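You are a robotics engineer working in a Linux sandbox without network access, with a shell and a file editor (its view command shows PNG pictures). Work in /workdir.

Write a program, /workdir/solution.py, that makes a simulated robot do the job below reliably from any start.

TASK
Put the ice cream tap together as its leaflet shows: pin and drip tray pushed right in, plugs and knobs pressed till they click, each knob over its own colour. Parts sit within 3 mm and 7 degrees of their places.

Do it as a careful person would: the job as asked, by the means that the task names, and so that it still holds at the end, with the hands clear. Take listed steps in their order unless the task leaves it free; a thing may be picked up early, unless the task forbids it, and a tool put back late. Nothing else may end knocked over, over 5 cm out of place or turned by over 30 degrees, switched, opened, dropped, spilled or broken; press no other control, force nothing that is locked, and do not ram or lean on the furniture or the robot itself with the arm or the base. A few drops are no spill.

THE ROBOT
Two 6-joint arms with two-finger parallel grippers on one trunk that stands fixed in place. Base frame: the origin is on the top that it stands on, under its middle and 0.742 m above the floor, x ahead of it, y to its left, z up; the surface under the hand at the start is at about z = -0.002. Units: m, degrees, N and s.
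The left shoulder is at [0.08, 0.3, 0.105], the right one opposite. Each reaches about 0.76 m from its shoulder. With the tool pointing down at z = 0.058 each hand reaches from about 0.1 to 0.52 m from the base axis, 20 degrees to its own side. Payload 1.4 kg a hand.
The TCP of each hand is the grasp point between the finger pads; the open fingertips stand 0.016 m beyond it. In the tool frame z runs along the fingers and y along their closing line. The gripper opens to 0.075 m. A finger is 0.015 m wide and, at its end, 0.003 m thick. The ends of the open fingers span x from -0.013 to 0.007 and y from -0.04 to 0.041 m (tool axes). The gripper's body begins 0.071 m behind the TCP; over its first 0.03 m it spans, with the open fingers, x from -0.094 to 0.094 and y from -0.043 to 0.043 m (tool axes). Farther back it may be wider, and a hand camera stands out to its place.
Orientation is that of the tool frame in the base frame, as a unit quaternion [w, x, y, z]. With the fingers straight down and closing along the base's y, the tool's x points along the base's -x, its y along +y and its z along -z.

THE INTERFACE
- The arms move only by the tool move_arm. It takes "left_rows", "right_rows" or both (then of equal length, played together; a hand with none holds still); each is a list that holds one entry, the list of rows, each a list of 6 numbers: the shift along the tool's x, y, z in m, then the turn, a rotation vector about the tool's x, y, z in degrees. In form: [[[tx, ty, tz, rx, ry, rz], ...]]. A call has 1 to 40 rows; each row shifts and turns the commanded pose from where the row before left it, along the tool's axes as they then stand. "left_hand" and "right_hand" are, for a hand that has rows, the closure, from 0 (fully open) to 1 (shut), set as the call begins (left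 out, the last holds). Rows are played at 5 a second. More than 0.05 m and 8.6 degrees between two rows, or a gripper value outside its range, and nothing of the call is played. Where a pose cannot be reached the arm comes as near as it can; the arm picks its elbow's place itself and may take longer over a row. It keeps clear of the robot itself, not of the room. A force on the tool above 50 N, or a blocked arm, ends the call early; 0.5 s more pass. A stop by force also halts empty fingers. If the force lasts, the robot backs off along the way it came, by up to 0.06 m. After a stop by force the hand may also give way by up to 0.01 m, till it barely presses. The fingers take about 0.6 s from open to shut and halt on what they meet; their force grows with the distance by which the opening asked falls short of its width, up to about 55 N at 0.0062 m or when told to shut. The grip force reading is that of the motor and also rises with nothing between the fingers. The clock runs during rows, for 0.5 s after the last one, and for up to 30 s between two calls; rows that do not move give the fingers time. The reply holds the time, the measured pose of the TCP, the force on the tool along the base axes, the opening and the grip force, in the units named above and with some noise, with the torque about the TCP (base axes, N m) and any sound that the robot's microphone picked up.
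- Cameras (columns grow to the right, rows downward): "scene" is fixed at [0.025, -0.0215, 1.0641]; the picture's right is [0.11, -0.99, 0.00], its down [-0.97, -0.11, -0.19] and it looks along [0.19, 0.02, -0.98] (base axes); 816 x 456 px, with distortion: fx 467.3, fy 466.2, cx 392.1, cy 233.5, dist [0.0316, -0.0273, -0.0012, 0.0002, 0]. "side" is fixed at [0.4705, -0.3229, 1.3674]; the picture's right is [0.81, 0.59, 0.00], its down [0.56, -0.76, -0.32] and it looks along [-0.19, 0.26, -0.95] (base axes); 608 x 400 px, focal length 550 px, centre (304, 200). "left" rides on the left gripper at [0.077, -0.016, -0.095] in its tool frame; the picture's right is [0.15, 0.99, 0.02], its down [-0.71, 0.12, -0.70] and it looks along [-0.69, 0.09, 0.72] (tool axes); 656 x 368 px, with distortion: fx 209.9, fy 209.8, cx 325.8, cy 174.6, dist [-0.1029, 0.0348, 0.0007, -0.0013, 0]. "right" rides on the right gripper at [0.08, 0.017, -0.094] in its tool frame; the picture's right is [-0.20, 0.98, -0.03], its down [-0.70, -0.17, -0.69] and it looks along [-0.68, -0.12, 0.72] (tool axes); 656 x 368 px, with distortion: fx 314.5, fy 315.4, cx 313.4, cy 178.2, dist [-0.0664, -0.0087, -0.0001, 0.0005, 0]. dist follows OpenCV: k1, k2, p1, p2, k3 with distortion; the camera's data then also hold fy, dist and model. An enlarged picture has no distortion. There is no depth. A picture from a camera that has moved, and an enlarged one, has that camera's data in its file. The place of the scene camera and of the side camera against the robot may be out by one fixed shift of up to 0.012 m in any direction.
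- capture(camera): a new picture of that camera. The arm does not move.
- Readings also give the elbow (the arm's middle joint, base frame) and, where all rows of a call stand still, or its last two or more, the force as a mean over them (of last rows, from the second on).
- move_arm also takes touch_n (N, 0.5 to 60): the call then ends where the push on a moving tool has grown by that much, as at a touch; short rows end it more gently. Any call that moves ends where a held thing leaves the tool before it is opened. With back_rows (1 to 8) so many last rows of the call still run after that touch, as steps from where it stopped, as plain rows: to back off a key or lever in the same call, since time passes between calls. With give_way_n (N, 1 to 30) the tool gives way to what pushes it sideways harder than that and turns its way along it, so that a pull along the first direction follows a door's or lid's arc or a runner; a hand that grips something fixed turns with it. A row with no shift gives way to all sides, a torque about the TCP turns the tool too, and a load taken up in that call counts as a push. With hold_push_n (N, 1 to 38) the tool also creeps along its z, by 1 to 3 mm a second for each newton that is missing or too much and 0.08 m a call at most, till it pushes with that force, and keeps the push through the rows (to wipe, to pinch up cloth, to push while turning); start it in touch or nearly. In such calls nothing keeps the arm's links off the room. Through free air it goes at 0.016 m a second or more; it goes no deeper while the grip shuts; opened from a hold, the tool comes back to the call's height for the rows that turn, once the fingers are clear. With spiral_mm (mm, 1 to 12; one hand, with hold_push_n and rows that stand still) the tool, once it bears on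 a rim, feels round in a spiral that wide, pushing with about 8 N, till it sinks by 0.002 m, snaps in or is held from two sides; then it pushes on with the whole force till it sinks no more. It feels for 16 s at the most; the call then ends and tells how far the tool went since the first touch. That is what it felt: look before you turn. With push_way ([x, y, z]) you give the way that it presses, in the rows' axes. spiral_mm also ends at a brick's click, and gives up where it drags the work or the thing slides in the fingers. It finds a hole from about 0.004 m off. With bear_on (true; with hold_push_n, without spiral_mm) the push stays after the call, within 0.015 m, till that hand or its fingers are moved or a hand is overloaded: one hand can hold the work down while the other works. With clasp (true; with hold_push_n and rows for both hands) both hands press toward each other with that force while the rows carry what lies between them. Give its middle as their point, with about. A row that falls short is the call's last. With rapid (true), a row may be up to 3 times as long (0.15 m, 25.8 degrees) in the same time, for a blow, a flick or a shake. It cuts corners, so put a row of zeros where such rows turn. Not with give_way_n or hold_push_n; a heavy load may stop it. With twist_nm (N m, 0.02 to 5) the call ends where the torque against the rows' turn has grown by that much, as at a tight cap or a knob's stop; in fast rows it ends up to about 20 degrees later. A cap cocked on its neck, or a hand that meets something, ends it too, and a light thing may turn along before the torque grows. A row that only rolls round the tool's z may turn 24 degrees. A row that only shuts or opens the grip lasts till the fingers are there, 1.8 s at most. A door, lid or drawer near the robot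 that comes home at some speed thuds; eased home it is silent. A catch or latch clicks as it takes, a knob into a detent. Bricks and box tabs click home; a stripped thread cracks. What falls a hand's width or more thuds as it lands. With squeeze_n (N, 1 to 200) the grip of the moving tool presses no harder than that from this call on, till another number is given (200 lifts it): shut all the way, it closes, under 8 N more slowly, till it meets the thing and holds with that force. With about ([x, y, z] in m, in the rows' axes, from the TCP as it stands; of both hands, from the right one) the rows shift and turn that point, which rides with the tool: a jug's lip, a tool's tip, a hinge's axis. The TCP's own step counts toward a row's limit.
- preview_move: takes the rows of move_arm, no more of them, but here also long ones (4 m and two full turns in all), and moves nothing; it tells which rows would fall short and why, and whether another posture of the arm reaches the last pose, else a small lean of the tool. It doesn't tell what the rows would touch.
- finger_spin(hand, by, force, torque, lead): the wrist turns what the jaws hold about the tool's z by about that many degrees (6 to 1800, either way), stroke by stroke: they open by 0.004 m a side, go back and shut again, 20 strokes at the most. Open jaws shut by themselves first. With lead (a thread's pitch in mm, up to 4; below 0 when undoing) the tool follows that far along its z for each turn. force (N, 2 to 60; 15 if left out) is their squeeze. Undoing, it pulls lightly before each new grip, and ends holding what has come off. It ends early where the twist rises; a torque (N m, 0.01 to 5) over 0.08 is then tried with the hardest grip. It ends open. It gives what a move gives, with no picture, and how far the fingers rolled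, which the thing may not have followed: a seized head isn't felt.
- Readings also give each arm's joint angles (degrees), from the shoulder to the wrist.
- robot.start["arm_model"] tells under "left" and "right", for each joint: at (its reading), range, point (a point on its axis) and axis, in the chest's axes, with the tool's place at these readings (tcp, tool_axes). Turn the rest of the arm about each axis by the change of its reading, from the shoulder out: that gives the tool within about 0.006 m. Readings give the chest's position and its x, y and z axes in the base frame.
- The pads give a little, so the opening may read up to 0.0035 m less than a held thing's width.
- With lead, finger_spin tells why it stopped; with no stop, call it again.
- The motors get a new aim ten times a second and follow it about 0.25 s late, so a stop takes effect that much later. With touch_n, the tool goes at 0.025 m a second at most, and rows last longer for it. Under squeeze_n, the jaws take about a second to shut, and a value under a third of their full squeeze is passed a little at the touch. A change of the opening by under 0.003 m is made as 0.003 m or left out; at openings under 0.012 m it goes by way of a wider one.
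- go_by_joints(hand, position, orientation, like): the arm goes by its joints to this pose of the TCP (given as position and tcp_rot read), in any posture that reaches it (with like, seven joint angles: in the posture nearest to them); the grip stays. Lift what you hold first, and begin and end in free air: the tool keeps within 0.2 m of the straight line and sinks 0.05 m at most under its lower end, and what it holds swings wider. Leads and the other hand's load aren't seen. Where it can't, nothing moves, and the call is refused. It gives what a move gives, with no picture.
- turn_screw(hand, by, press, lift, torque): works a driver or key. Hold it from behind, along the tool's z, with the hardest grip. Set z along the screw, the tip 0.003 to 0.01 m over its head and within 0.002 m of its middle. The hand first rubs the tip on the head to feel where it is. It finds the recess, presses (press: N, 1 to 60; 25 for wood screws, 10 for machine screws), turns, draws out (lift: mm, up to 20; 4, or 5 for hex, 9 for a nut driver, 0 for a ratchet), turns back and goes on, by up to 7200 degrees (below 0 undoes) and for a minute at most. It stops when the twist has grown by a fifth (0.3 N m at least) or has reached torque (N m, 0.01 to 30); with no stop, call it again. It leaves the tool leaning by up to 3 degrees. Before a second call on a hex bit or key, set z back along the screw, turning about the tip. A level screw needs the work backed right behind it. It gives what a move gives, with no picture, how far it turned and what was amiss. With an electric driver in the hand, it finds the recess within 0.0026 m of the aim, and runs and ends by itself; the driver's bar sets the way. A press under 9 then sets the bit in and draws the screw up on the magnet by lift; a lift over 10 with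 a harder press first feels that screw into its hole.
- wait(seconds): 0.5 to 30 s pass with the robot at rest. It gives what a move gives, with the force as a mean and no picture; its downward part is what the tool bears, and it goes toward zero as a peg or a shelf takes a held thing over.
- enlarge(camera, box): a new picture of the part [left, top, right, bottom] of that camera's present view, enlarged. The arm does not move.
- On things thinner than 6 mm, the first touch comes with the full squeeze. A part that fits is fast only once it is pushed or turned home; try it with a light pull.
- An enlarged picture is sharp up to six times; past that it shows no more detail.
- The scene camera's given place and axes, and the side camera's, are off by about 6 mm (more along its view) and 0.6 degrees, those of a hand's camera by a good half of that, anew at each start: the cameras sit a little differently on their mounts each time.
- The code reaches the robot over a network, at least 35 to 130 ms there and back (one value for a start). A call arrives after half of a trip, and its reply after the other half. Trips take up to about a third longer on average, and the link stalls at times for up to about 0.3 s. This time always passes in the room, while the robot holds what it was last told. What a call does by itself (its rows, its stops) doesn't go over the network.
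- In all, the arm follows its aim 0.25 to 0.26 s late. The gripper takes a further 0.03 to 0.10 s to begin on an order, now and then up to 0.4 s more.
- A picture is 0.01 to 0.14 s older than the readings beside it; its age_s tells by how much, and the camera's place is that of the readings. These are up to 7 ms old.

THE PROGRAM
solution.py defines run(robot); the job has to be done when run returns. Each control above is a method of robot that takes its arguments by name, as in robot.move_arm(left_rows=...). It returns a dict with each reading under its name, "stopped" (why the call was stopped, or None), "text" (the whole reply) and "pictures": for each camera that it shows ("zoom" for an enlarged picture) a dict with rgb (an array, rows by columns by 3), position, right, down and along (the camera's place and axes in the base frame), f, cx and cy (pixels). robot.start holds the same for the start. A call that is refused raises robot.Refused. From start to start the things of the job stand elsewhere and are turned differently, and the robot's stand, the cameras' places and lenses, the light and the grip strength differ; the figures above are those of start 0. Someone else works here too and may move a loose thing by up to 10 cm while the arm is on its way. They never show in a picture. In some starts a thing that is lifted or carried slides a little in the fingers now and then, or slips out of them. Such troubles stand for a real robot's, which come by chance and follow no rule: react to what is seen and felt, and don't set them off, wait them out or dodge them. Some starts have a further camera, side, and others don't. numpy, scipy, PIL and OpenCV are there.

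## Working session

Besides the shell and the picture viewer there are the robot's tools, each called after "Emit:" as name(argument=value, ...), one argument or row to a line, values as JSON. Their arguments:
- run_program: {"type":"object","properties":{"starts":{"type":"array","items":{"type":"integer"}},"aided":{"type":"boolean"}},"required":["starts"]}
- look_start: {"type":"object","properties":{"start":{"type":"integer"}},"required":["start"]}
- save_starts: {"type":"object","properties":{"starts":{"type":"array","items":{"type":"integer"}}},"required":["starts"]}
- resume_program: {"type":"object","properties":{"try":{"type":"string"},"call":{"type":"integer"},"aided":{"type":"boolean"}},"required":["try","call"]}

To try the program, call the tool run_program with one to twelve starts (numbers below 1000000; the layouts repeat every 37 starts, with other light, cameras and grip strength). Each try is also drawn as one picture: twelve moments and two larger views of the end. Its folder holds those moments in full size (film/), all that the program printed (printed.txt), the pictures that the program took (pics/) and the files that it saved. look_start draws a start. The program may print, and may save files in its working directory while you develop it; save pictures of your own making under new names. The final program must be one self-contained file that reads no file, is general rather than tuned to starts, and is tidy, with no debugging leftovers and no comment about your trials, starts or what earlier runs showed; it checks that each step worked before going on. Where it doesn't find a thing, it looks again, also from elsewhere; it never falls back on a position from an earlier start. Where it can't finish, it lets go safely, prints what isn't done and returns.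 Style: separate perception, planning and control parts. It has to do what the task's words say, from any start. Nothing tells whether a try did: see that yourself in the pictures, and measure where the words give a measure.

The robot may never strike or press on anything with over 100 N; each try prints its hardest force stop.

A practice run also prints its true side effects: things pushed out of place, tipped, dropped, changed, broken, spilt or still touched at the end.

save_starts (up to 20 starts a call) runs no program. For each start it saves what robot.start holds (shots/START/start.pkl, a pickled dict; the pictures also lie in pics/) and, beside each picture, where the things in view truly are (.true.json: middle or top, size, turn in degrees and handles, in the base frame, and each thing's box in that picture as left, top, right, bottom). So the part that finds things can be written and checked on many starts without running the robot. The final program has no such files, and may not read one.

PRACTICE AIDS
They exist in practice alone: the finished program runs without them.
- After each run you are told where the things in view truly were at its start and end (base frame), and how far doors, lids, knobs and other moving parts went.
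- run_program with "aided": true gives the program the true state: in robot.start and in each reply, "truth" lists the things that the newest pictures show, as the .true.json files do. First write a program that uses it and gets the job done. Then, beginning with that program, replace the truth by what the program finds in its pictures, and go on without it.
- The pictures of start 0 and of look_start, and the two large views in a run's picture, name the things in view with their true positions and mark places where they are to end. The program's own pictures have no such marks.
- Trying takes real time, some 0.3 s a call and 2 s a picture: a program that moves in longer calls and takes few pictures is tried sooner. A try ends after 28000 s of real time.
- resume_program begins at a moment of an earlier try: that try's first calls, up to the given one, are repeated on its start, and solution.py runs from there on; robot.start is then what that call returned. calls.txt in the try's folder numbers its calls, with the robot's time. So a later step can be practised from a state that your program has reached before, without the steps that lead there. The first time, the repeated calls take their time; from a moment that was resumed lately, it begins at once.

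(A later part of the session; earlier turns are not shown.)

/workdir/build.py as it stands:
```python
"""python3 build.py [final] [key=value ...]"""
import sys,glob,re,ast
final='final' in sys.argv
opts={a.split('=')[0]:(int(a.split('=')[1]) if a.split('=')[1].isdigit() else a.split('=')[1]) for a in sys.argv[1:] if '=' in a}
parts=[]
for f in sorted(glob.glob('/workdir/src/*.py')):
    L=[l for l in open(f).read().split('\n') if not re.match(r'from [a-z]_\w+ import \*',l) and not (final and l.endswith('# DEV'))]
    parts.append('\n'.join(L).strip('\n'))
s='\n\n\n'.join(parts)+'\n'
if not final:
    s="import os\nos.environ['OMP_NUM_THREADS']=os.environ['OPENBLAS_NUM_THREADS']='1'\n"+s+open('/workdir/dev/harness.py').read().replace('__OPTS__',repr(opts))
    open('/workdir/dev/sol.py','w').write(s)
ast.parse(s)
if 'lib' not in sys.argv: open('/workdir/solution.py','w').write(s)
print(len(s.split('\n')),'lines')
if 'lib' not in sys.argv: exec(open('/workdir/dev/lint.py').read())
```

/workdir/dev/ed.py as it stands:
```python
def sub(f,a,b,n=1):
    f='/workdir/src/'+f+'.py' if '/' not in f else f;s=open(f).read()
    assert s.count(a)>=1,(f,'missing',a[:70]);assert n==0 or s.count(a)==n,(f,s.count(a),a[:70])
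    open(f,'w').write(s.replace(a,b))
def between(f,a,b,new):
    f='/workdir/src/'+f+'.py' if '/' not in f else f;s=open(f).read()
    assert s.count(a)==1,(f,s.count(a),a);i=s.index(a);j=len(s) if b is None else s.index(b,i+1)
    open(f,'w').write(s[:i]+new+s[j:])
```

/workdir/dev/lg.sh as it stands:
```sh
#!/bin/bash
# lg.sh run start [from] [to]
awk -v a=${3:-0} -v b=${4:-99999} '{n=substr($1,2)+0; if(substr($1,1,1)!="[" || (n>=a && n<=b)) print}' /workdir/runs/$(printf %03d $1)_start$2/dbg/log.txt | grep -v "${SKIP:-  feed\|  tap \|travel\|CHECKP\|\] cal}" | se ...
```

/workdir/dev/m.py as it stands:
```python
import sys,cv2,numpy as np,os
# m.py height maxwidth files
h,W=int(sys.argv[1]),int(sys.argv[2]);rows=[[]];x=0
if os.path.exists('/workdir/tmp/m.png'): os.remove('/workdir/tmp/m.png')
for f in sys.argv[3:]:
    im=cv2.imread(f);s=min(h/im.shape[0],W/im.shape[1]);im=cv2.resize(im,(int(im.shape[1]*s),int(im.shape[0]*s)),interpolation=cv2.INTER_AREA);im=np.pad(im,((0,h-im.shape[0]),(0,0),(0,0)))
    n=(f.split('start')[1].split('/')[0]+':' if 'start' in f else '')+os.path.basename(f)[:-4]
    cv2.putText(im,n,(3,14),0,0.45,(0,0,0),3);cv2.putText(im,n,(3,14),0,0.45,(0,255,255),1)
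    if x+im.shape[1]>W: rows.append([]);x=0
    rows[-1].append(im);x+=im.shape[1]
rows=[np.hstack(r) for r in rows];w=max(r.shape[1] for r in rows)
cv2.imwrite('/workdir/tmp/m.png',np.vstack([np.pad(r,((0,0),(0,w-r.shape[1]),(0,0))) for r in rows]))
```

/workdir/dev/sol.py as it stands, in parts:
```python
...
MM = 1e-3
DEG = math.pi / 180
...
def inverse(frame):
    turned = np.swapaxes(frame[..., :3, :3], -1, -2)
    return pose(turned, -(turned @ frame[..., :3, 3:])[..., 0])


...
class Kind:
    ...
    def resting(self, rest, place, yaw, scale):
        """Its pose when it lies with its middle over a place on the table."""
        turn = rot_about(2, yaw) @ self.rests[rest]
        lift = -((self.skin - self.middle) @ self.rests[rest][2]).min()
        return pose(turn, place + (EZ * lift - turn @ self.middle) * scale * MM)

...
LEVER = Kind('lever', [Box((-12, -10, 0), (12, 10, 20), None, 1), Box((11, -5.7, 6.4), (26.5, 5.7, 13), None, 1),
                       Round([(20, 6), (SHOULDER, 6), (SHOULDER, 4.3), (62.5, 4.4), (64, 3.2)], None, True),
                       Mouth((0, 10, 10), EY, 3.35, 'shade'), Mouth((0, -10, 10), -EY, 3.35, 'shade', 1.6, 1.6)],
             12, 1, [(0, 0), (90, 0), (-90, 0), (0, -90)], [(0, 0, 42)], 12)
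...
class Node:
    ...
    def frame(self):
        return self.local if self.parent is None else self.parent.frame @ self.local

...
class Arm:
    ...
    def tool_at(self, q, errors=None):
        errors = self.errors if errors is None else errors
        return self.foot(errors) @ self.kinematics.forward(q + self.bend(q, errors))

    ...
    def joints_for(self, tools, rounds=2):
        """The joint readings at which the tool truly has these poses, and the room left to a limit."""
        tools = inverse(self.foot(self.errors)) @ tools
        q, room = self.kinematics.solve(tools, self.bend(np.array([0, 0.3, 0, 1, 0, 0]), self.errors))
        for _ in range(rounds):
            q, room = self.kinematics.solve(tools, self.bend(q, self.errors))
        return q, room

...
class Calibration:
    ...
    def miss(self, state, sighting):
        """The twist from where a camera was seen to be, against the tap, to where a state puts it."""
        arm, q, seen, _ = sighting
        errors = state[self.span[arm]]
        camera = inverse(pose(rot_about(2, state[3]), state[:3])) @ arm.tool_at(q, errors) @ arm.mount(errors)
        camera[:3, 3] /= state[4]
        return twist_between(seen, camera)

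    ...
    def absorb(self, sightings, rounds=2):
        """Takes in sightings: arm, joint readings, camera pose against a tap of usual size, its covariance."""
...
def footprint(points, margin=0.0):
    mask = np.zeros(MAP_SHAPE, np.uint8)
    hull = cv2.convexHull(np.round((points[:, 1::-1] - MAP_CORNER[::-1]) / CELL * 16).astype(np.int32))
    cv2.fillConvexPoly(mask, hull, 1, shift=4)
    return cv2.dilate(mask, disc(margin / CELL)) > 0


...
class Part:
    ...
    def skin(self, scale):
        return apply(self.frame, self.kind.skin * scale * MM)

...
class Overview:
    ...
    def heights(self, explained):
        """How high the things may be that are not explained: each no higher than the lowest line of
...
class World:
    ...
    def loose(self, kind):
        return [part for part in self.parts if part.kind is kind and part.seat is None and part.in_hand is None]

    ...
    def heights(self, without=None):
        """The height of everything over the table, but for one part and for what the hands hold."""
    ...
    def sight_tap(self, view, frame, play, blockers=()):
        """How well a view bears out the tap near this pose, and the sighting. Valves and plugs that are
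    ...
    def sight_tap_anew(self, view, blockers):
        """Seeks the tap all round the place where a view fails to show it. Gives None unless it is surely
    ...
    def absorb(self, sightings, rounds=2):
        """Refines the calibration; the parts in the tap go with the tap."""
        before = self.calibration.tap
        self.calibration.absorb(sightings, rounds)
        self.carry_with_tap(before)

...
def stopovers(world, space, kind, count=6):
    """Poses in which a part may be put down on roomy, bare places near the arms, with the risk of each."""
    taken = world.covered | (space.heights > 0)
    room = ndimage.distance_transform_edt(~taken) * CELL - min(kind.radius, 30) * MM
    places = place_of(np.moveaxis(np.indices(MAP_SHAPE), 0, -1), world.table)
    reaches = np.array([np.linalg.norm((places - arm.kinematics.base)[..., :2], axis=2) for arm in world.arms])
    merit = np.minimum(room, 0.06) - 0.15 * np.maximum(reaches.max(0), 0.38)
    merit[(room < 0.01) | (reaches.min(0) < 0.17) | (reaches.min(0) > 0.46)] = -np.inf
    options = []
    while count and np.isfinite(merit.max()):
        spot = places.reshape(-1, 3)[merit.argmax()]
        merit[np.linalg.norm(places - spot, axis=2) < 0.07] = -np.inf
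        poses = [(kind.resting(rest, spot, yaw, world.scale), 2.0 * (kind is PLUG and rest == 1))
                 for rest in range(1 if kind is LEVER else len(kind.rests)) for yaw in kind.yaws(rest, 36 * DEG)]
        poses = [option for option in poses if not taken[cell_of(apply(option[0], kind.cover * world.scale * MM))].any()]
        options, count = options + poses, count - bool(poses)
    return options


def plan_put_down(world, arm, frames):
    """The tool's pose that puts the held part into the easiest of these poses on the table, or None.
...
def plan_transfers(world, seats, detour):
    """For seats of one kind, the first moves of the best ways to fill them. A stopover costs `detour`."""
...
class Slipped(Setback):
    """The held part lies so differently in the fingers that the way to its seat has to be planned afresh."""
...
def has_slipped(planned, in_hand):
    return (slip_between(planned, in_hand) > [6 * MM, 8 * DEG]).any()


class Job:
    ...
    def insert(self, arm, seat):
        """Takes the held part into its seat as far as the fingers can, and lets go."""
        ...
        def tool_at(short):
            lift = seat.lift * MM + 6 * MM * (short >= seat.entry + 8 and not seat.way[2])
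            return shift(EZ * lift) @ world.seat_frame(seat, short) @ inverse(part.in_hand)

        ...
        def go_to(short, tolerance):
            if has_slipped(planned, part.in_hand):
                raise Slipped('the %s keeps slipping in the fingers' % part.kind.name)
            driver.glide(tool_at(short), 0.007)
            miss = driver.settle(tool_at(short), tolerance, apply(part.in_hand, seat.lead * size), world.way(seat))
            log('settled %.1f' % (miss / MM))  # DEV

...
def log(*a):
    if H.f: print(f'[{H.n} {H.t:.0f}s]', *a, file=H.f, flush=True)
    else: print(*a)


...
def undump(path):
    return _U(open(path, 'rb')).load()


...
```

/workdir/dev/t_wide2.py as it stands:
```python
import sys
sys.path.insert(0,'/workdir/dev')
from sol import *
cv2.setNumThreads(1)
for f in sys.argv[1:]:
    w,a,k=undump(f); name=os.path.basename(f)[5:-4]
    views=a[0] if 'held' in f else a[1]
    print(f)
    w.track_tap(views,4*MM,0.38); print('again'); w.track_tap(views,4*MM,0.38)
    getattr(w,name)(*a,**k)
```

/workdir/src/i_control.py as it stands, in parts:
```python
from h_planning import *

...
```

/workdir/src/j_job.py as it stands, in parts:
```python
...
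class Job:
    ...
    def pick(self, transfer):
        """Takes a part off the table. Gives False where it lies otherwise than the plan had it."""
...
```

```bash
cd /workdir && W=140 dev/lg.sh 24 40 540 1035 | grep -v "settled\|held\|offset" | head -70; SKIP=CHECKP W=140 dev/lg.sh 24 49 105 117
```

```text
[540 815s] picked lever miss 0.7 width 10.7
[552 841s] renewed True [-0.24 0.04 -0.8 0.67 0.01 -0. ]
[577 893s] renewed True [0.16 0.26 -0.61 0.11 -0.64 0.52]
[603 951s] seated 0.69 152 [0.527 0.162 0.419]
[603 951s] checked lever True True True
[605 951s] seated 0.64 123 [0.233 0.11 0.196]
[605 951s] checked lever True True True
[605 951s] stock [('valve', 0.75), ('valve', 0.7), ('valve', 0.7), ('plug', 0.77), ('plug', 0.75), ('lever', 0.56), ('lever', 0.7), ('drip '
[609 990s] recognise berry knob 0.75 -0.0 [0.514 0.112 0.007] (0.75, ([-0.4, 0.2, -0.9, -0.4, -0. , -0. ]))
[609 990s] transfer lever [-33. 0. 114.6] right 3.4 lean -90 (60, ([0.19 , 0.145, -0.005]), 0.012043777626283668, 0.01)
[612 1001s] recognise lever 0.69 0.0 [0.274 -0.047 0.005] (0.69, ([-1. , 0.2, -1.5, -0. , -0. , -0.1]))
[618 1009s] picked lever miss 1.2 width 10.7
[637 1037s] transfer lever [-33. 0. 114.6] left 4.3 lean 0 (1, ([0.26 , 0.13 , -0.005]), 0.012043777626283668, 0.01)
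[642 1060s] recognise lever 0.42 1.0 [0.084 -0.122 0.007] (0.08, ([0.8, -42.1, 4.9, -13.3, -30.8, -96.9]))
[642 1060s] transfer lever [-33. 0. 114.6] right 1.2 lean 30 None
[647 1074s] recognise lever 0.42 -0.0 [0.085 -0.121 0.005] (0.24, ([-11.6, 0.3, 10.2, 69. , 70. , 69.8]))
[647 1074s] transfer lever [-33. 0. 114.6] right 0.9 lean -90 (60, ([0.19 , 0.145, -0.005]), 0.012043777626283668, 0.01)
[651 1086s] recognise lever 0.6 -0.0 [0.084 -0.122 0.005] (0.6, ([-1.6, 0. , -1.2, 0.1, 2.5, -0. ]))
[659 1097s] picked lever miss 0.3 width 10.7
[678 1125s] transfer lever [-33. 0. 114.6] left 6.5 lean -45 (1, ([0.26 , 0.13 , -0.005]), 0.012043777626283668, 0.01)
[683 1140s] recognise lever 0.66 0.0 [0.199 0.138 0.005] (0.21, ([2.1, -4. , 5. , 40.6, -5.4, -4.3]))
[683 1140s] transfer lever [-33. 0. 114.6] left 0.6 lean -90 (60, ([0.09 , 0.102, -0.005]), 0.012043777626283668, 0.01)
[687 1148s] recognise lever 0.65 0.0 [0.199 0.138 0.005] (0.65, ([0. , -0.1, -0.1, 0. , -0.3, 0. ]))
[694 1158s] picked lever miss 0.6 width 10.7
[713 1181s] transfer lever [-33. 0. 114.6] left 1.9 lean 45 None
[717 1192s] recognise lever 0.43 -0.0 [0.286 0.099 0.005] (0.17, ([3.2, -5.4, 9.1, 40.5, -5.3, -1.2]))
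[717 1192s] SETBACK the lever cannot be brought to its seat
[769 1303s] seated 0.69 155 [0.393 0.068 0.371]
[769 1303s] checked lever True True True
[771 1303s] seated 0.64 123 [0.273 0.156 0.294]
[771 1303s] checked lever True True True
[771 1303s] stock [('valve', 0.75), ('valve', 0.7), ('valve', 0.7), ('plug', 0.77), ('plug', 0.75), ('lever', 0.56), ('lever', 0.7), ('drip 
[775 1343s] recognise lever 0.29 0.0 [0.354 0.382 0.006] (0.24, ([0. , -9.3, 11.6, -57.7, 75.8, 57.6]))
[779 1355s] recognise lever 0.67 0.0 [0.286 0.098 0.005] None
[779 1355s] transfer lever [-33. 0. 114.6] left 0.7 lean -90 (60, ([0.19 , 0.145, -0.005]), 0.012046823586078264, 0.01)
[782 1366s] recognise lever 0.66 0.0 [0.286 0.099 0.005] (0.66, ([-0.1, -0.2, -0.7, 0. , 0.7, -0. ]))
[788 1375s] picked lever miss 1.2 width 10.7
[807 1398s] transfer lever [-33. 0. 114.6] left 2.4 lean 45 None
[811 1408s] recognise lever 0.52 -0.0 [0.193 0.152 0.005] (0.2, ([2.5, -6.1, 9.1, 41. , -2.8, -0.3]))
[811 1408s] transfer lever [-33. 0. 114.6] right 8.0 lean -45 (1, ([0.19 , 0.145, -0.005]), 0.012046823586078266, 0.01)
[816 1425s] recognise lever 0.53 -0.0 [0.196 0.157 0.005] (0.53, ([1.5, 0.2, -6.1, 0. , -1.5, 0.1]))
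[825 1436s] picked lever miss 1.1 width 10.4
[844 1462s] transfer lever [-33. 0. 114.6] left 2.3 lean 45 None
[849 1477s] recognise lever 0.74 1.0 [0.201 0.138 0.007] (0.24, ([-0.9, 2.6, -3.4, -14.9, 0.2, 0.8]))
[849 1477s] transfer lever [-33. 0. 114.6] left 1.5 lean 45 None
[853 1483s] recognise lever 0.66 1.0 [0.201 0.138 0.007] (0.66, ([0.4, 0.2, 0.5, -0. , 0.1, -0.2]))
[862 1495s] picked lever miss 1.8 width 10.7
[871 1512s] twin lever 166 78
[904 1542s] seated 0.7 89 [-0.099 0.78 0.437]
[909 1549s] seated 0.7 109 [0.086 0.466 0.754]
[909 1549s] checked lever True True True
[911 1549s] seated 0.68 109 [0.743 0.917 0.374]
[911 1549s] checked lever True True True
[913 1549s] seated 0.62 109 [0.332 0.244 0.123]
[913 1549s] checked lever True True True
[913 1549s] transfer pin [-33. 73.3 124.4] right 3.6 lean -70 None
[917 1563s] recognise pin 0.7 0.0 [0.294 -0.264 0.006] (0.66, ([1. , -3. , 0.5, 0.3, 1.5, 180. ]))
[924 1573s] picked pin miss 1.2 width 17.4
[986 1643s] seated 0.52 76 [6.649 1.339 0.18 ]
[992 1657s] seated 0.66 64 [6.646 1.228 0.13 ]
[1003 1669s] press 6.0 [-1.7 -3.8 0.5] [4.3 13.4 -0.9] [0. -0.6 -0.3]
[1008 1672s] seated 0.6 61 [-0.281 1.247 0.212]
[1008 1672s] transfer cocoa knob [-33. -55. 170.8] left 2.9 lean -50 None
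[1011 1680s] recognise cocoa knob 0.68 -0.0 [0.363 0.12 0.008] (0.68, ([-1. , 0.8, -0.9, 0.4, 0. , 0. ]))
[1019 1690s] picked cocoa knob miss 0.8 width 24.1
[1027 1706s] renewed True [-0.24 1.11 -1.49 0.85 0.84 0.13]
[1030 1710s] SETBACK the left arm cannot reach there
[105 220s] tap right 0.71 321 [0.6 -0.4 -0.9 0.1 0.1 -0. ]
[105 220s] tap left 0.81 369 [-0.1 -0.1 0.2 0. 0. -0. ]
[105 220s] seated 0.63 61 [-0.706 0.428 0.339]
[105 220s] transfer valve [0. 0. 62.6] right 5.8 lean 30 None
[108 228s] travel right [2, 1, 1] [21. 38. -32. 61. 10. -23.] lack [0. -0. 0.8 0.2 -0.2 -0.1]
[109 228s] recognise valve 0.72 1.0 [0.535 -0.1 0.035] (0.72, ([-3.6, -3.4, -0.1, 0. , -0. , -0.1]))
[112 232s] feed 12.0 reached 4.8 push 1.5 behind 4.7 [-2.1 -0.9 0.9 0.4 -0.9 -0.1]
[113 233s] feed 24.0 reached 22.4 push 0.6 behind 5.1 [-0. 0.7 0. -0.1 0. -0.1]
[114 234s] feed 34.0 reached 32.8 push 1.0 behind 6.0 [-0.4 -0.4 0.2 0.1 -0.4 -0.1]
[115 235s] feed 40.0 reached 33.7 push 2.4 behind 12.2 [-0.8 0.3 0.4 0.1 -0.4 -0.2]
[115 235s] SETBACK the fingers meet something over the valve
```

```bash
cd /workdir && cat > dev/t_wide3.py <<'E'
import sys
sys.path.insert(0,'/workdir/dev')
from sol import *
import sol
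cv2.setNumThreads(1)
sol.log=lambda *a:None
U=np.array([MM]*3+[DEG]*3)
for f in sys.argv[1:]:
    w,a,k=undump(f); name=os.path.basename(f)[5:-4]
    views=a[0] if 'held' in f else a[1]
    print(f)
    for v in views:
        s,si=w.sight_tap(v,w.calibration.tap,4*MM)
        if s<0.38:
            s,si=w.sight_tap_anew(v,())
            c=w.calibration
            print(v.arm.hand,'q',(v.q/DEG).round(),(v.arm.q/DEG).round(),'s %.2f'%s,'miss',(c.miss(c.state,si)/U).round(1),'sd',(np.sqrt(np.diag(si[3]))/U).round(2))
            e=v.arm.errors.copy()
            w.absorb([si],1)
            print('  after',(c.miss(c.state,si)/U).round(1),'dplay',((v.arm.errors-e)[6:12]/DEG).round(2), 'doff',((v.arm.errors-e)[:6]/DEG).round(2),'force',v.arm.force)
E
python3 dev/t_wide3.py runs/024_start56/dbg/0127_watch_held.pkl runs/024_start42/dbg/0497_watch_held.pkl runs/024_start49/dbg/0903_watch_held.pkl runs/023_start18/dbg/0365_watch_held.pkl 2>&1 | cut -c1-210; grep -n "^\[49[0-7] " runs/024_start42/dbg/log.txt | cut -c1-140;  grep -n "^\[\(49[89]\|5[0-3].\) .*tap right" runs/024_start42/dbg/log.txt | cut -c1-140; grep -n "^\[\(89.\|9[012].\) .*\(tap\|travel\) right" runs/024_start49/dbg/log.txt | cut -c1-140; head -c 1500 runs/024_start42/dbg/calls.txt
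```

```text
runs/024_start56/dbg/0127_watch_held.pkl
left q [-31.  40. -18.   9. -67. -65.] [-31.  40. -18.   9. -67. -66.] s 0.72 miss [ 0.4 -3.2 -1.2  0.3 -0.1 -0. ] sd [0.73 0.73 0.57 0.11 0.12 0.13]
  after [ 0.1 -0.2 -0.1 -0.  -0.  -0. ] dplay [0. 0. 0. 0. 0. 0.] doff [0. 0. 0. 0. 0. 0.] force [-5.5  3.9 -0.6]
runs/024_start42/dbg/0497_watch_held.pkl
right q [ 43. -48.  18.  79.  -4. -21.] [ 43. -48.  18.  79.  -5. -21.] s 0.64 miss [ 5.6  3.4 -4.5  0.5  0.9 -0.9] sd [1.46 1.44 0.74 0.19 0.17 0.15]
  after [ 4.6  1.4 -0.3  0.1 -0.5 -0.4] dplay [0. 0. 0. 0. 0. 0.] doff [0. 0. 0. 0. 0. 0.] force [ 0.9 -0.2  1.3]
runs/024_start49/dbg/0903_watch_held.pkl
right q [ 22. -39.   5.  80.  11. -71.] [ 22. -39.   5.  80.  11. -71.] s 0.69 miss [-1.3  0.2  1.8  0.9  0.4  0.1] sd [1.96 2.6  1.69 0.33 0.24 0.3 ]
  after [-0.3  1.7  1.1  0.3  0.1 -0. ] dplay [0. 0. 0. 0. 0. 0.] doff [0. 0. 0. 0. 0. 0.] force [ 1.3 -1.2  0.1]
runs/023_start18/dbg/0365_watch_held.pkl
left q [-28.  46. -42.  74. -73.  78.] [-28.  46. -42.  74. -73.  78.] s 0.54 miss [5.2 4.3 0.5 0.4 0.1 0.6] sd [0.62 0.34 0.37 0.16 0.24 0.17]
  after [ 0.5  0.4 -0.1  0.1 -0.1 -0.3] dplay [0. 0. 0. 0. 0. 0.] doff [0. 0. 0. 0. 0. 0.] force [ 2.8 -0.8  1.4]
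409:[491 788s] travel right [3, 1, 0] [-25. -25.   0.  75.  -0.  -0.] lack [-0.   0.   0.8 -0.7  0.3 -0.2]
410:[494 796s] travel left [5, 2, 2] [-54.  25. -23.  64.  17. -32.] lack [ 0.1 -1.   0.2 -0.  -0.1  0.1]
411:[495 800s] travel right [0, 1, 0] [ 43. -48.  19.  79.  -4. -21.] lack [-0.4  0.1  0.6  0.2  0.2 -0.9]
412:[497 800s]   tap left 0.63 421 [-0.4 -0.5 -0.3 -0.2  0.   0.1]
413:[497 800s]   tap right 0.12 504 [-0.4 -1.1  1.9 -0.1 -0.1  0.1]
414:[497 800s] twin lever 54 5
415:[497 800s] held 0.46 118 [ 0.   0.1 -0.7  0.2  0.8 -0.1] [ 54.  52.  43.  49. -49. -54. -54.]
416:[497 800s] offset [40.895  0.944  1.451]
421:[503 807s]   tap right 0.13 503 [-0.1 -0.6 -0.5 -0.1  0.2 -0.3]
426:[506 811s]   tap right 0.13 509 [ 0.7 -1.7  2.  -0.2 -0.1 -0.3]
440:[519 824s]   tap right 0.13 517 [-1.4 -1.   0.4 -0.1  0.2 -0.3]
444:[526 833s]   tap right 0.13 520 [ 0.  -0.3  1.2  0.  -0.  -0.2]
766:[897 1418s] travel right [1, 1, 0] [-25. -25.   0.  75.  -0.  -0.] lack [-0.5  0.1 -0.1 -0.2  0.7 -0.6]
768:[901 1432s] travel right [0, 1, 0] [ 22. -39.   6.  80.  11. -72.] lack [ 0.  -0.1  0.3  0.3 -0.  -0.3]
770:[903 1432s]   tap right 0.28 179 [-0.5  0.1 -1.3  0.1 -0.1  0.1]
775:[909 1451s] travel right [0, 1, 0] [ 48. -19.  14.  51.  -8. -54.] lack [ 0.2  0.2  0.8 -0.7 -0.2  0.8]
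777:[911 1451s]   tap right 0.62 161 [-0.4  0.1  0.   0.  -0.1  0.1]
781:[913 1460s] travel right [0, 1, 0] [-25. -25.   0.  75.  -0.  -0.] lack [-0.2  0.2 -0.8  0.5  0.2  0.4]
783:[918 1478s] travel right [0, 1, 0] [ 22. -39.   6.  80.  11. -71.] lack [ 0.3  0.2  0.   0.6 -0.2 -0.1]
785:[920 1478s]   tap right 0.28 177 [-1.5  0.8 -1.   0.2 -0.1  0.2]
1 move_arm t: 1.6 | left_position: [0.3147, 0.2958, 0.1956] | left_tcp_rot: [0.132, 0.0, 0.991, -0.003] | left_force: [3.1, 0.1, 2.0] | left_torque: [-0.01, 0.0, -0.01] | left_width: 0.0751 | left_finger_force: 0.2 | left_joint angles: [0.7, -6.0, 0.0, 93.4, 77.5, 89.8, 0.7] | left_elbow: [0.0521, 0.3002, 0.3679] | right_position: [0.3941, -0.2952, 0.1286] | right_tcp_rot: [-0.01, 0.001, 1.0, 0.003] | right_force: [0.4, 0.8, -0.3] | right_torque: [-0.01, -0.01, 0.04] | right_width: 0.0751 | right_finger_force: 0.0 | right_joint angles: [0.5, 25.1, 0.0, 73.2, 82.9, 89.6, 0.6] | right_elbow: [0.1923, -0.2991, 0.3439] | left joints allow a turn about the tool's z of: [120.0, -120.0] | chest position: [-0.0001, -0.0, 0.1048] | chest axes: [[1.0, 0.0, 0.0], [0.0, 1.0, 0.0], [0.0, 0.0, 1.0]]
2 move_arm t: 4.4 | left_position: [0.263, 0.3943, 0.2848] | left_tcp_rot: [0.323, -0.204, 0.922, 0.072] | left_force: [-0.2, -0.4, -1.7] | left_torque: [0.01, 0.06, 0.02] | left_width: 0.0751 | left_finger_force: 0.0 | left_joint angles: [-24.7, -24.7, 0.0, 90.5, 75.6, 90.3, 0.1] | left_elbow: [-0.0221, 0.2619, 0.3451] | right_position: [0.3941, -0.2953, 0.1286] | right_tcp_rot: [-0.01, 0.001, 1.0, 0.003] | right_force: [0.0, 0.7, -0.6] | right_torque: [-0.01, 0.03, 0.01] | right_width: 0.0751 | right_finger_force: 0.1 | right_joint angles: [0.5, 25.1, 0.0, 73.2, 82.9, 89.6, 0.6] | right_elbow: [0.1923, -0.2991, 0.3439] | left joints allow a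 turn about the tool's z of: [130.0, -130.0] | chest 
```

```bash
cd /workdir && sed -i 's/^    views=a\[0\] if/    for arm in w.arms: arm.errors=w.calibration.state[w.calibration.span[arm]]\n    views=a[0] if/' dev/t_wide2.py && python3 dev/t_wide2.py runs/024_start56/dbg/0127_watch_held.pkl runs/024_start42/dbg/0497_watch_held.pkl runs/024_start49/dbg/0903_watch_held.pkl runs/023_start18/dbg/0365_watch_held.pkl 2>&1 | cut -c1-110 | grep -A4 "again" | grep -v "^--"; python3 dev/m.py 300 1500 runs/024_start40/dbg/06{12,21,42,83}_*.jpg runs/024_start40/dbg/062[4-9]_*.jpg runs/024_start40/dbg/066[0-9]_*.jpg; SKIP=CHECKP W=140 dev/lg.sh 24 40 1019 1032; SKIP=CHECKP W=140 dev/lg.sh 24 40 659 678
```

```text
again
  tap right 0.76 310 [-0.3 -0.1 -0.1 -0.   0.   0.1]
  tap left 0.73 343 [ 0.1 -0.2 -0.1 -0.  -0.  -0. ]
twin valve 205 30
held 0.59 134 [-0.1  0.   0.2 -0.2  0.2  0.1] [205. 202. 206.  -6. -90. -32. -83.]
again
  tap left 0.63 421 [-0.3 -0.3 -0.  -0.1  0.1  0.1]
  tap right 0.65 497 [ 3.9  1.6 -0.3  0.2 -0.4 -0.3]
twin lever 140 64
held 0.63 119 [-0.2  0.2 -0.2  0.1  0.9 -0.2] [140. 140.]
again
  tap left 0.61 237 [-1.1  0.6  0.3  0.1  0.2  0.1]
  tap right 0.68 170 [-0.5  1.1  1.   0.2  0.1  0. ]
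twin vanilla knob 46 24
held 0.65 56 [-0.5  0.1  2.6  0.1 10.   0.1] [ 31.  31.  46.  35. -44. -23. -31.]
again
  tap left 0.54 236 [ 0.4  0.4 -0.1  0.2 -0.  -0.3]
  tap right 0.58 334 [ 0.1 -0.  -0.1 -0.  -0.  -0. ]
twin plug 20 -44
held 0.41 80 [ 1.3 -0.5 -1.   0.1  0.3 -0.1] [ 20.  22.  18. -23. -57. -56. -58.]
[1019 1690s] picked cocoa knob miss 0.8 width 24.1
[1022 1692s] held 0.52 63 [-0.4 -0.1 0.4 -0.1 1.5 -0.1] [51. 34. 38. -25. -27. -35. -36.]
[1024 1698s] travel right [2, 1, 0] [-25. -25. 0. 75. -0. -0.] lack [-0.7 0.1 -0.9 0.3 -0.2 -0.8]
[1027 1706s] renewed True [-0.24 1.11 -1.49 0.85 0.84 0.13]
[1028 1708s] travel left [5, 2, 1] [-73. 45. -49. 80. 49. 112.] lack [0.1 -0.5 0.8 -0.7 -0.2 -0. ]
[1029 1708s] tap left 0.59 336 [0.4 -0.1 -0. 0. -0.1 0.1]
[1029 1708s] held 0.58 42 [-0.9 0.1 2. -0.1 7.5 -0.1] [31. 31. 34. 1. -31. -30. -37.]
[1029 1708s] offset [21.805 3.076 7.521]
[1030 1710s] SETBACK the left arm cannot reach there
[659 1097s] picked lever miss 0.3 width 10.7
[662 1099s] held 0.45 48 [0.7 0.6 0.4 3.4 -3.6 0.2] [4. 18. 13. 10. -1. -7. -0.]
[665 1111s] travel right [5, 4, 2] [54. 38. -8. 58. 43. 97.] lack [-0.2 0.2 -0.1 0.4 0.3 -0.4]
[666 1111s] held 0.46 47 [0.7 -0. 0.2 -0.1 -1.1 0.1] [22. 26. 17. -3. -9. -22. -51.]
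[670 1116s] feed 3.0 reached 2.7 push 1.2 behind 0.8 [-0.2 -0.4 -0.2 0.2 0.1 0.1]
[671 1116s] feed 6.0 reached 6.1 push 2.8 behind 2.6 [-0. 0.7 -0. -0.1 0.1 -0.1]
[672 1117s] feed 8.0 reached 6.1 push 2.3 behind 3.5 [0.5 0.9 0.5 -0.2 0.4 -0.1]
[673 1118s] feed 9.0 reached 6.1 push 3.5 behind 5.9 [0.8 0.7 0.8 -0.3 0.7 -0.3]
[678 1125s] transfer lever [-33. 0. 114.6] left 6.5 lean -45 (1, ([0.26 , 0.13 , -0.005]), 0.012043777626283668, 0.01)
```

View /workdir/tmp/m.png

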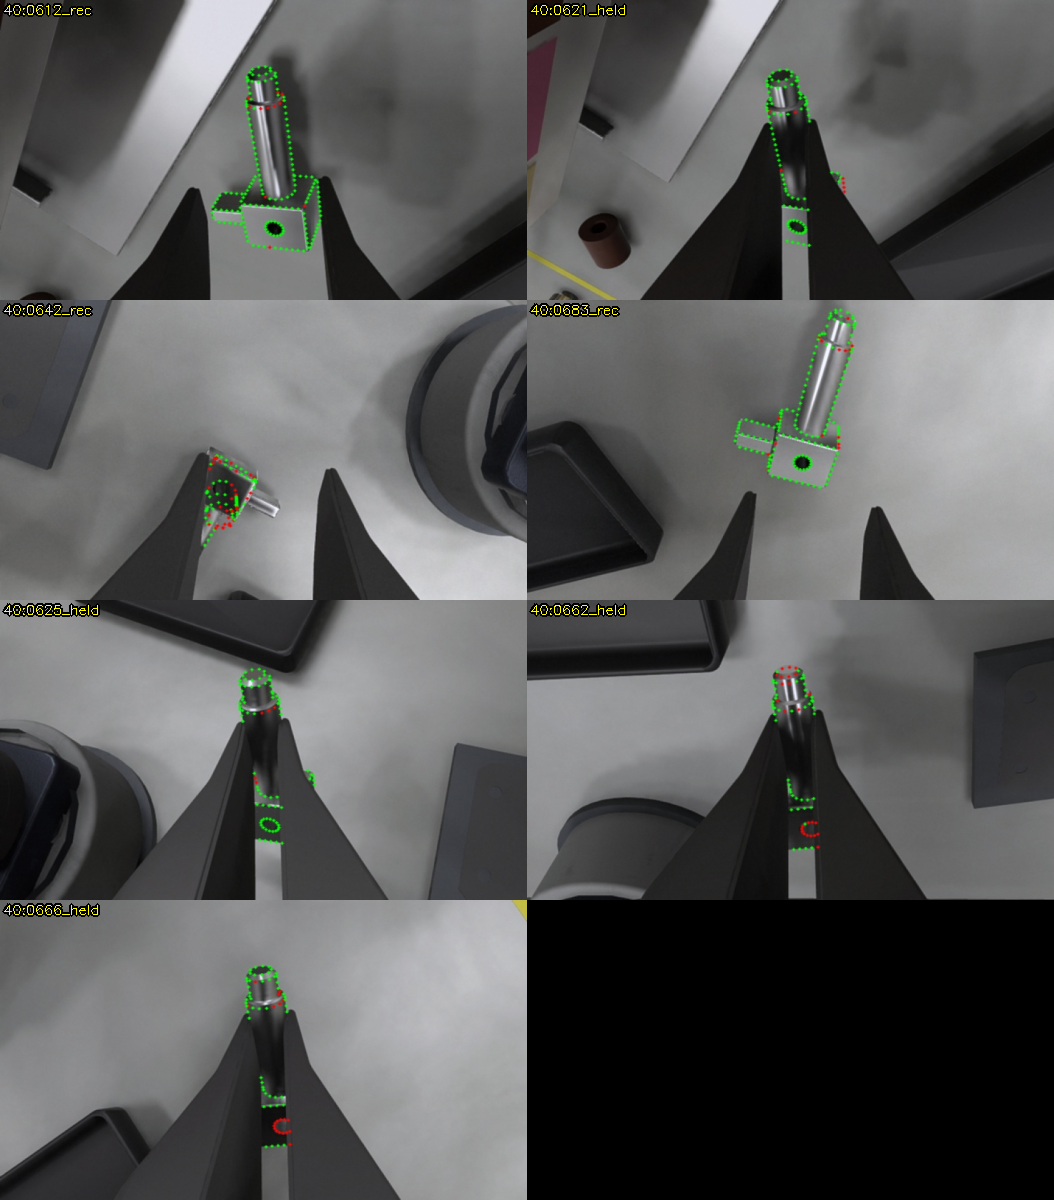

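```bash
cd /workdir && python3 - <<'E'
import sys; sys.path.insert(0,'dev')
from ed import *
sub('h_planning',"for rest in range(1 if kind is LEVER else len(kind.rests)) for","for rest in range(len(kind.rests)) for")
sub('j_job',"""            if has_slipped(planned, part.in_hand):
                raise Slipped(""","""            if has_slipped(planned, part.in_hand) or arm.joints_for(tool_at(short))[1] < -DEG:
                raise Slipped(""")
E
python3 build.py lib; ls runs/024_start40/dbg/*ck.pkl | tr '\n' ' '; grep -n "def undump" -A12 dev/harness.py
cat > dev/t_lev.py <<'E'
import sys,time
sys.path.insert(0,'/workdir/dev')
from sol import *
import sol
cv2.setNumThreads(1)
sol.log=lambda *a:None
job=undump(sys.argv[1]); w=job.world
for arm in w.arms: arm.errors=w.calibration.state[w.calibration.span[arm]]
step=[s for s in job.steps if not all(x.done for x in s)][0]
seats=[s for s in step if not s.part]; seats=[s for s in seats if s.kind is seats[0].kind]
kind=seats[0].kind; part=w.loose(kind)[0]; f0=part.frame.copy()
rng=np.random.default_rng(int(sys.argv[3]) if len(sys.argv)>3 else 0)
for trial in range(int(sys.argv[2])):
    part.frame=f0
    if trial:
        h=w.heights(part)
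        while True:
            p=np.array([rng.uniform(.15,.45),rng.uniform(-.3,.3),w.table])
            part.frame=kind.resting(rng.integers(kind is LEVER,len(kind.rests)),p,rng.uniform(0,6.28),w.scale)
            if not h[footprint(part.skin(w.scale),0.004)].any(): break
    t=time.process_time(); out=[]; at=part.frame[:2,3].round(2)
    for attempt in range(7):
        T=plan_transfers(w,seats,2.5+.5*attempt)
        if not T: out.append('none'); break
        T=T[0]
        if T.stopover is None: out.append('SEAT %.1f'%T.cost); break
        T.arm.held=part; part.in_hand=inverse(T.grasp); wd=T.arm.width; T.arm.width=T.width
        tool=plan_put_down(w,T.arm,np.array(T.stopover))
        if tool is None: out.append('noput'); T.arm.held=part.in_hand=None; break
        part.frame=tool@part.in_hand; T.arm.held=part.in_hand=None; T.arm.width=wd
        out.append('%s%.1f n%d up%.1f'%(T.arm.hand[0],T.cost,len(T.stopover),part.frame[2,2]))
    print(at,' | '.join(out),'cpu %.0f'%(time.process_time()-t),flush=True)
E
timeout 500 python3 dev/t_lev.py runs/024_start40/dbg/0609_ck.pkl 12
```

```text
2999 lines
runs/024_start40/dbg/0060_ck.pkl runs/024_start40/dbg/0115_ck.pkl runs/024_start40/dbg/0168_ck.pkl runs/024_start40/dbg/0220_ck.pkl runs/024_start40/dbg/0261_ck.pkl runs/024_start40/dbg/0284_ck.pkl runs/024_start40/dbg/0364_ck.pkl runs/024_start40/dbg/0388_ck.pkl runs/024_start40/dbg/0435_ck.pkl runs/024_start40/dbg/0500_ck.pkl runs/024_start40/dbg/0609_ck.pkl runs/024_start40/dbg/0779_ck.pkl runs/024_start40/dbg/0913_ck.pkl runs/024_start40/dbg/0986_ck.pkl runs/024_start40/dbg/1008_ck.pkl runs/024_start40/dbg/1094_ck.pkl runs/024_start40/dbg/1136_ck.pkl runs/024_start40/dbg/1156_ck.pkl runs/024_start40/dbg/1239_ck.pkl runs/024_start40/dbg/1261_ck.pkl runs/024_start40/dbg/1312_ck.pkl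 runs/024_start40/dbg/1333_ck.pkl runs/024_start40/dbg/1379_ck.pkl 35:def undump(path):
36-    return _U(open(path, 'rb')).load()
37-
38-
39-def slim(world):
40-    w = copy.copy(world)
41-    if w.overview: w.overview = types.SimpleNamespace(blockers=w.overview.blockers, boards=getattr(w.overview, "boards", []))
42-    return w
43-
44-
45-def checkpoint(job):
46-    o = job.world.overview
47-    job.world.overview = slim(job.world).overview
[ 0.27 -0.04] r3.4 n240 up0.0 | r11.7 n1 up0.0 | r8.0 n1 up1.0 | SEAT 1.5 cpu 10
[0.16 0.22] l14.7 n1 up0.0 | l5.9 n1 up1.0 | SEAT 1.2 cpu 6
[0.18 0.11] r10.4 n1 up1.0 | SEAT 1.3 cpu 3
[0.18 0.13] l8.8 n1 up0.0 | l5.9 n1 up1.0 | SEAT 1.2 cpu 6
[0.25 0.05] r9.0 n1 up0.0 | l5.9 n1 up1.0 | SEAT 1.2 cpu 6
[0.22 0.06] l9.6 n1 up0.0 | l6.4 n1 up1.0 | SEAT 0.9 cpu 6
[0.3  0.18] l5.4 n1 up1.0 | SEAT 1.2 cpu 3
[0.34 0.24] l9.6 n1 up0.0 | l6.4 n1 up1.0 | SEAT 0.9 cpu 6
[0.29 0.14] l8.5 n1 up0.0 | l5.9 n1 up1.0 | SEAT 1.2 cpu 6
[0.2  0.13] l8.5 n1 up0.0 | l5.9 n1 up1.0 | SEAT 1.2 cpu 6
[ 0.45 -0.21] r4.6 n240 up0.0 | r13.1 n1 up0.0 | l6.4 n1 up1.0 | SEAT 1.2 cpu 10
[0.41 0.19] l10.5 n1 up0.0 | l6.9 n1 up1.0 | SEAT 1.3 cpu 6
```

```bash
cd /workdir && python3 - <<'E'
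import glob,re
n=0
for d in sorted(glob.glob('runs/01[6-9]_*')+glob.glob('runs/02*_*')):
    try: L=open(d+'/dbg/log.txt').read().split('\n')
    except: continue
    n+=1; pick=None
    for l in L:
        m=re.match(r'\[(\d+) (\d+)s\] (.*)',l)
        if not m: continue
        if m[3].startswith('picked'): pick=(int(m[1]),int(m[2]),m[3].split(' miss')[0])
        if m[3].startswith('!!') and ('left the tool' in l or 'thud' in l) or 'slipped out' in l:
            print(d[5:],m[1],pick and (pick[2],int(m[1])-pick[0],int(m[2])-pick[1]),'thud'*('thud' in l),'left'*('left the tool' in l))
print(n)
E
```

```text
020_start7 66 ('picked valve', 2, 2)  left
021_start13 174 ('picked valve', 1, 1)  left
021_start13 1376 ('picked drip tray', 6, 9)  left
022_start14 889 ('picked cocoa knob', 28, 51) thud 
022_start4 1081 ('picked drip tray', 8, 16)  left
023_start56 955 ('picked drip tray', 6, 10)  left
024_start40 549 ('picked lever', 9, 23) thud left
024_start56 684 ('picked pin', 1, 2)  left
63
```

```bash
cd /workdir && python3 build.py && cp -r src /tmp/src_025
```

```text
2999 lines
```

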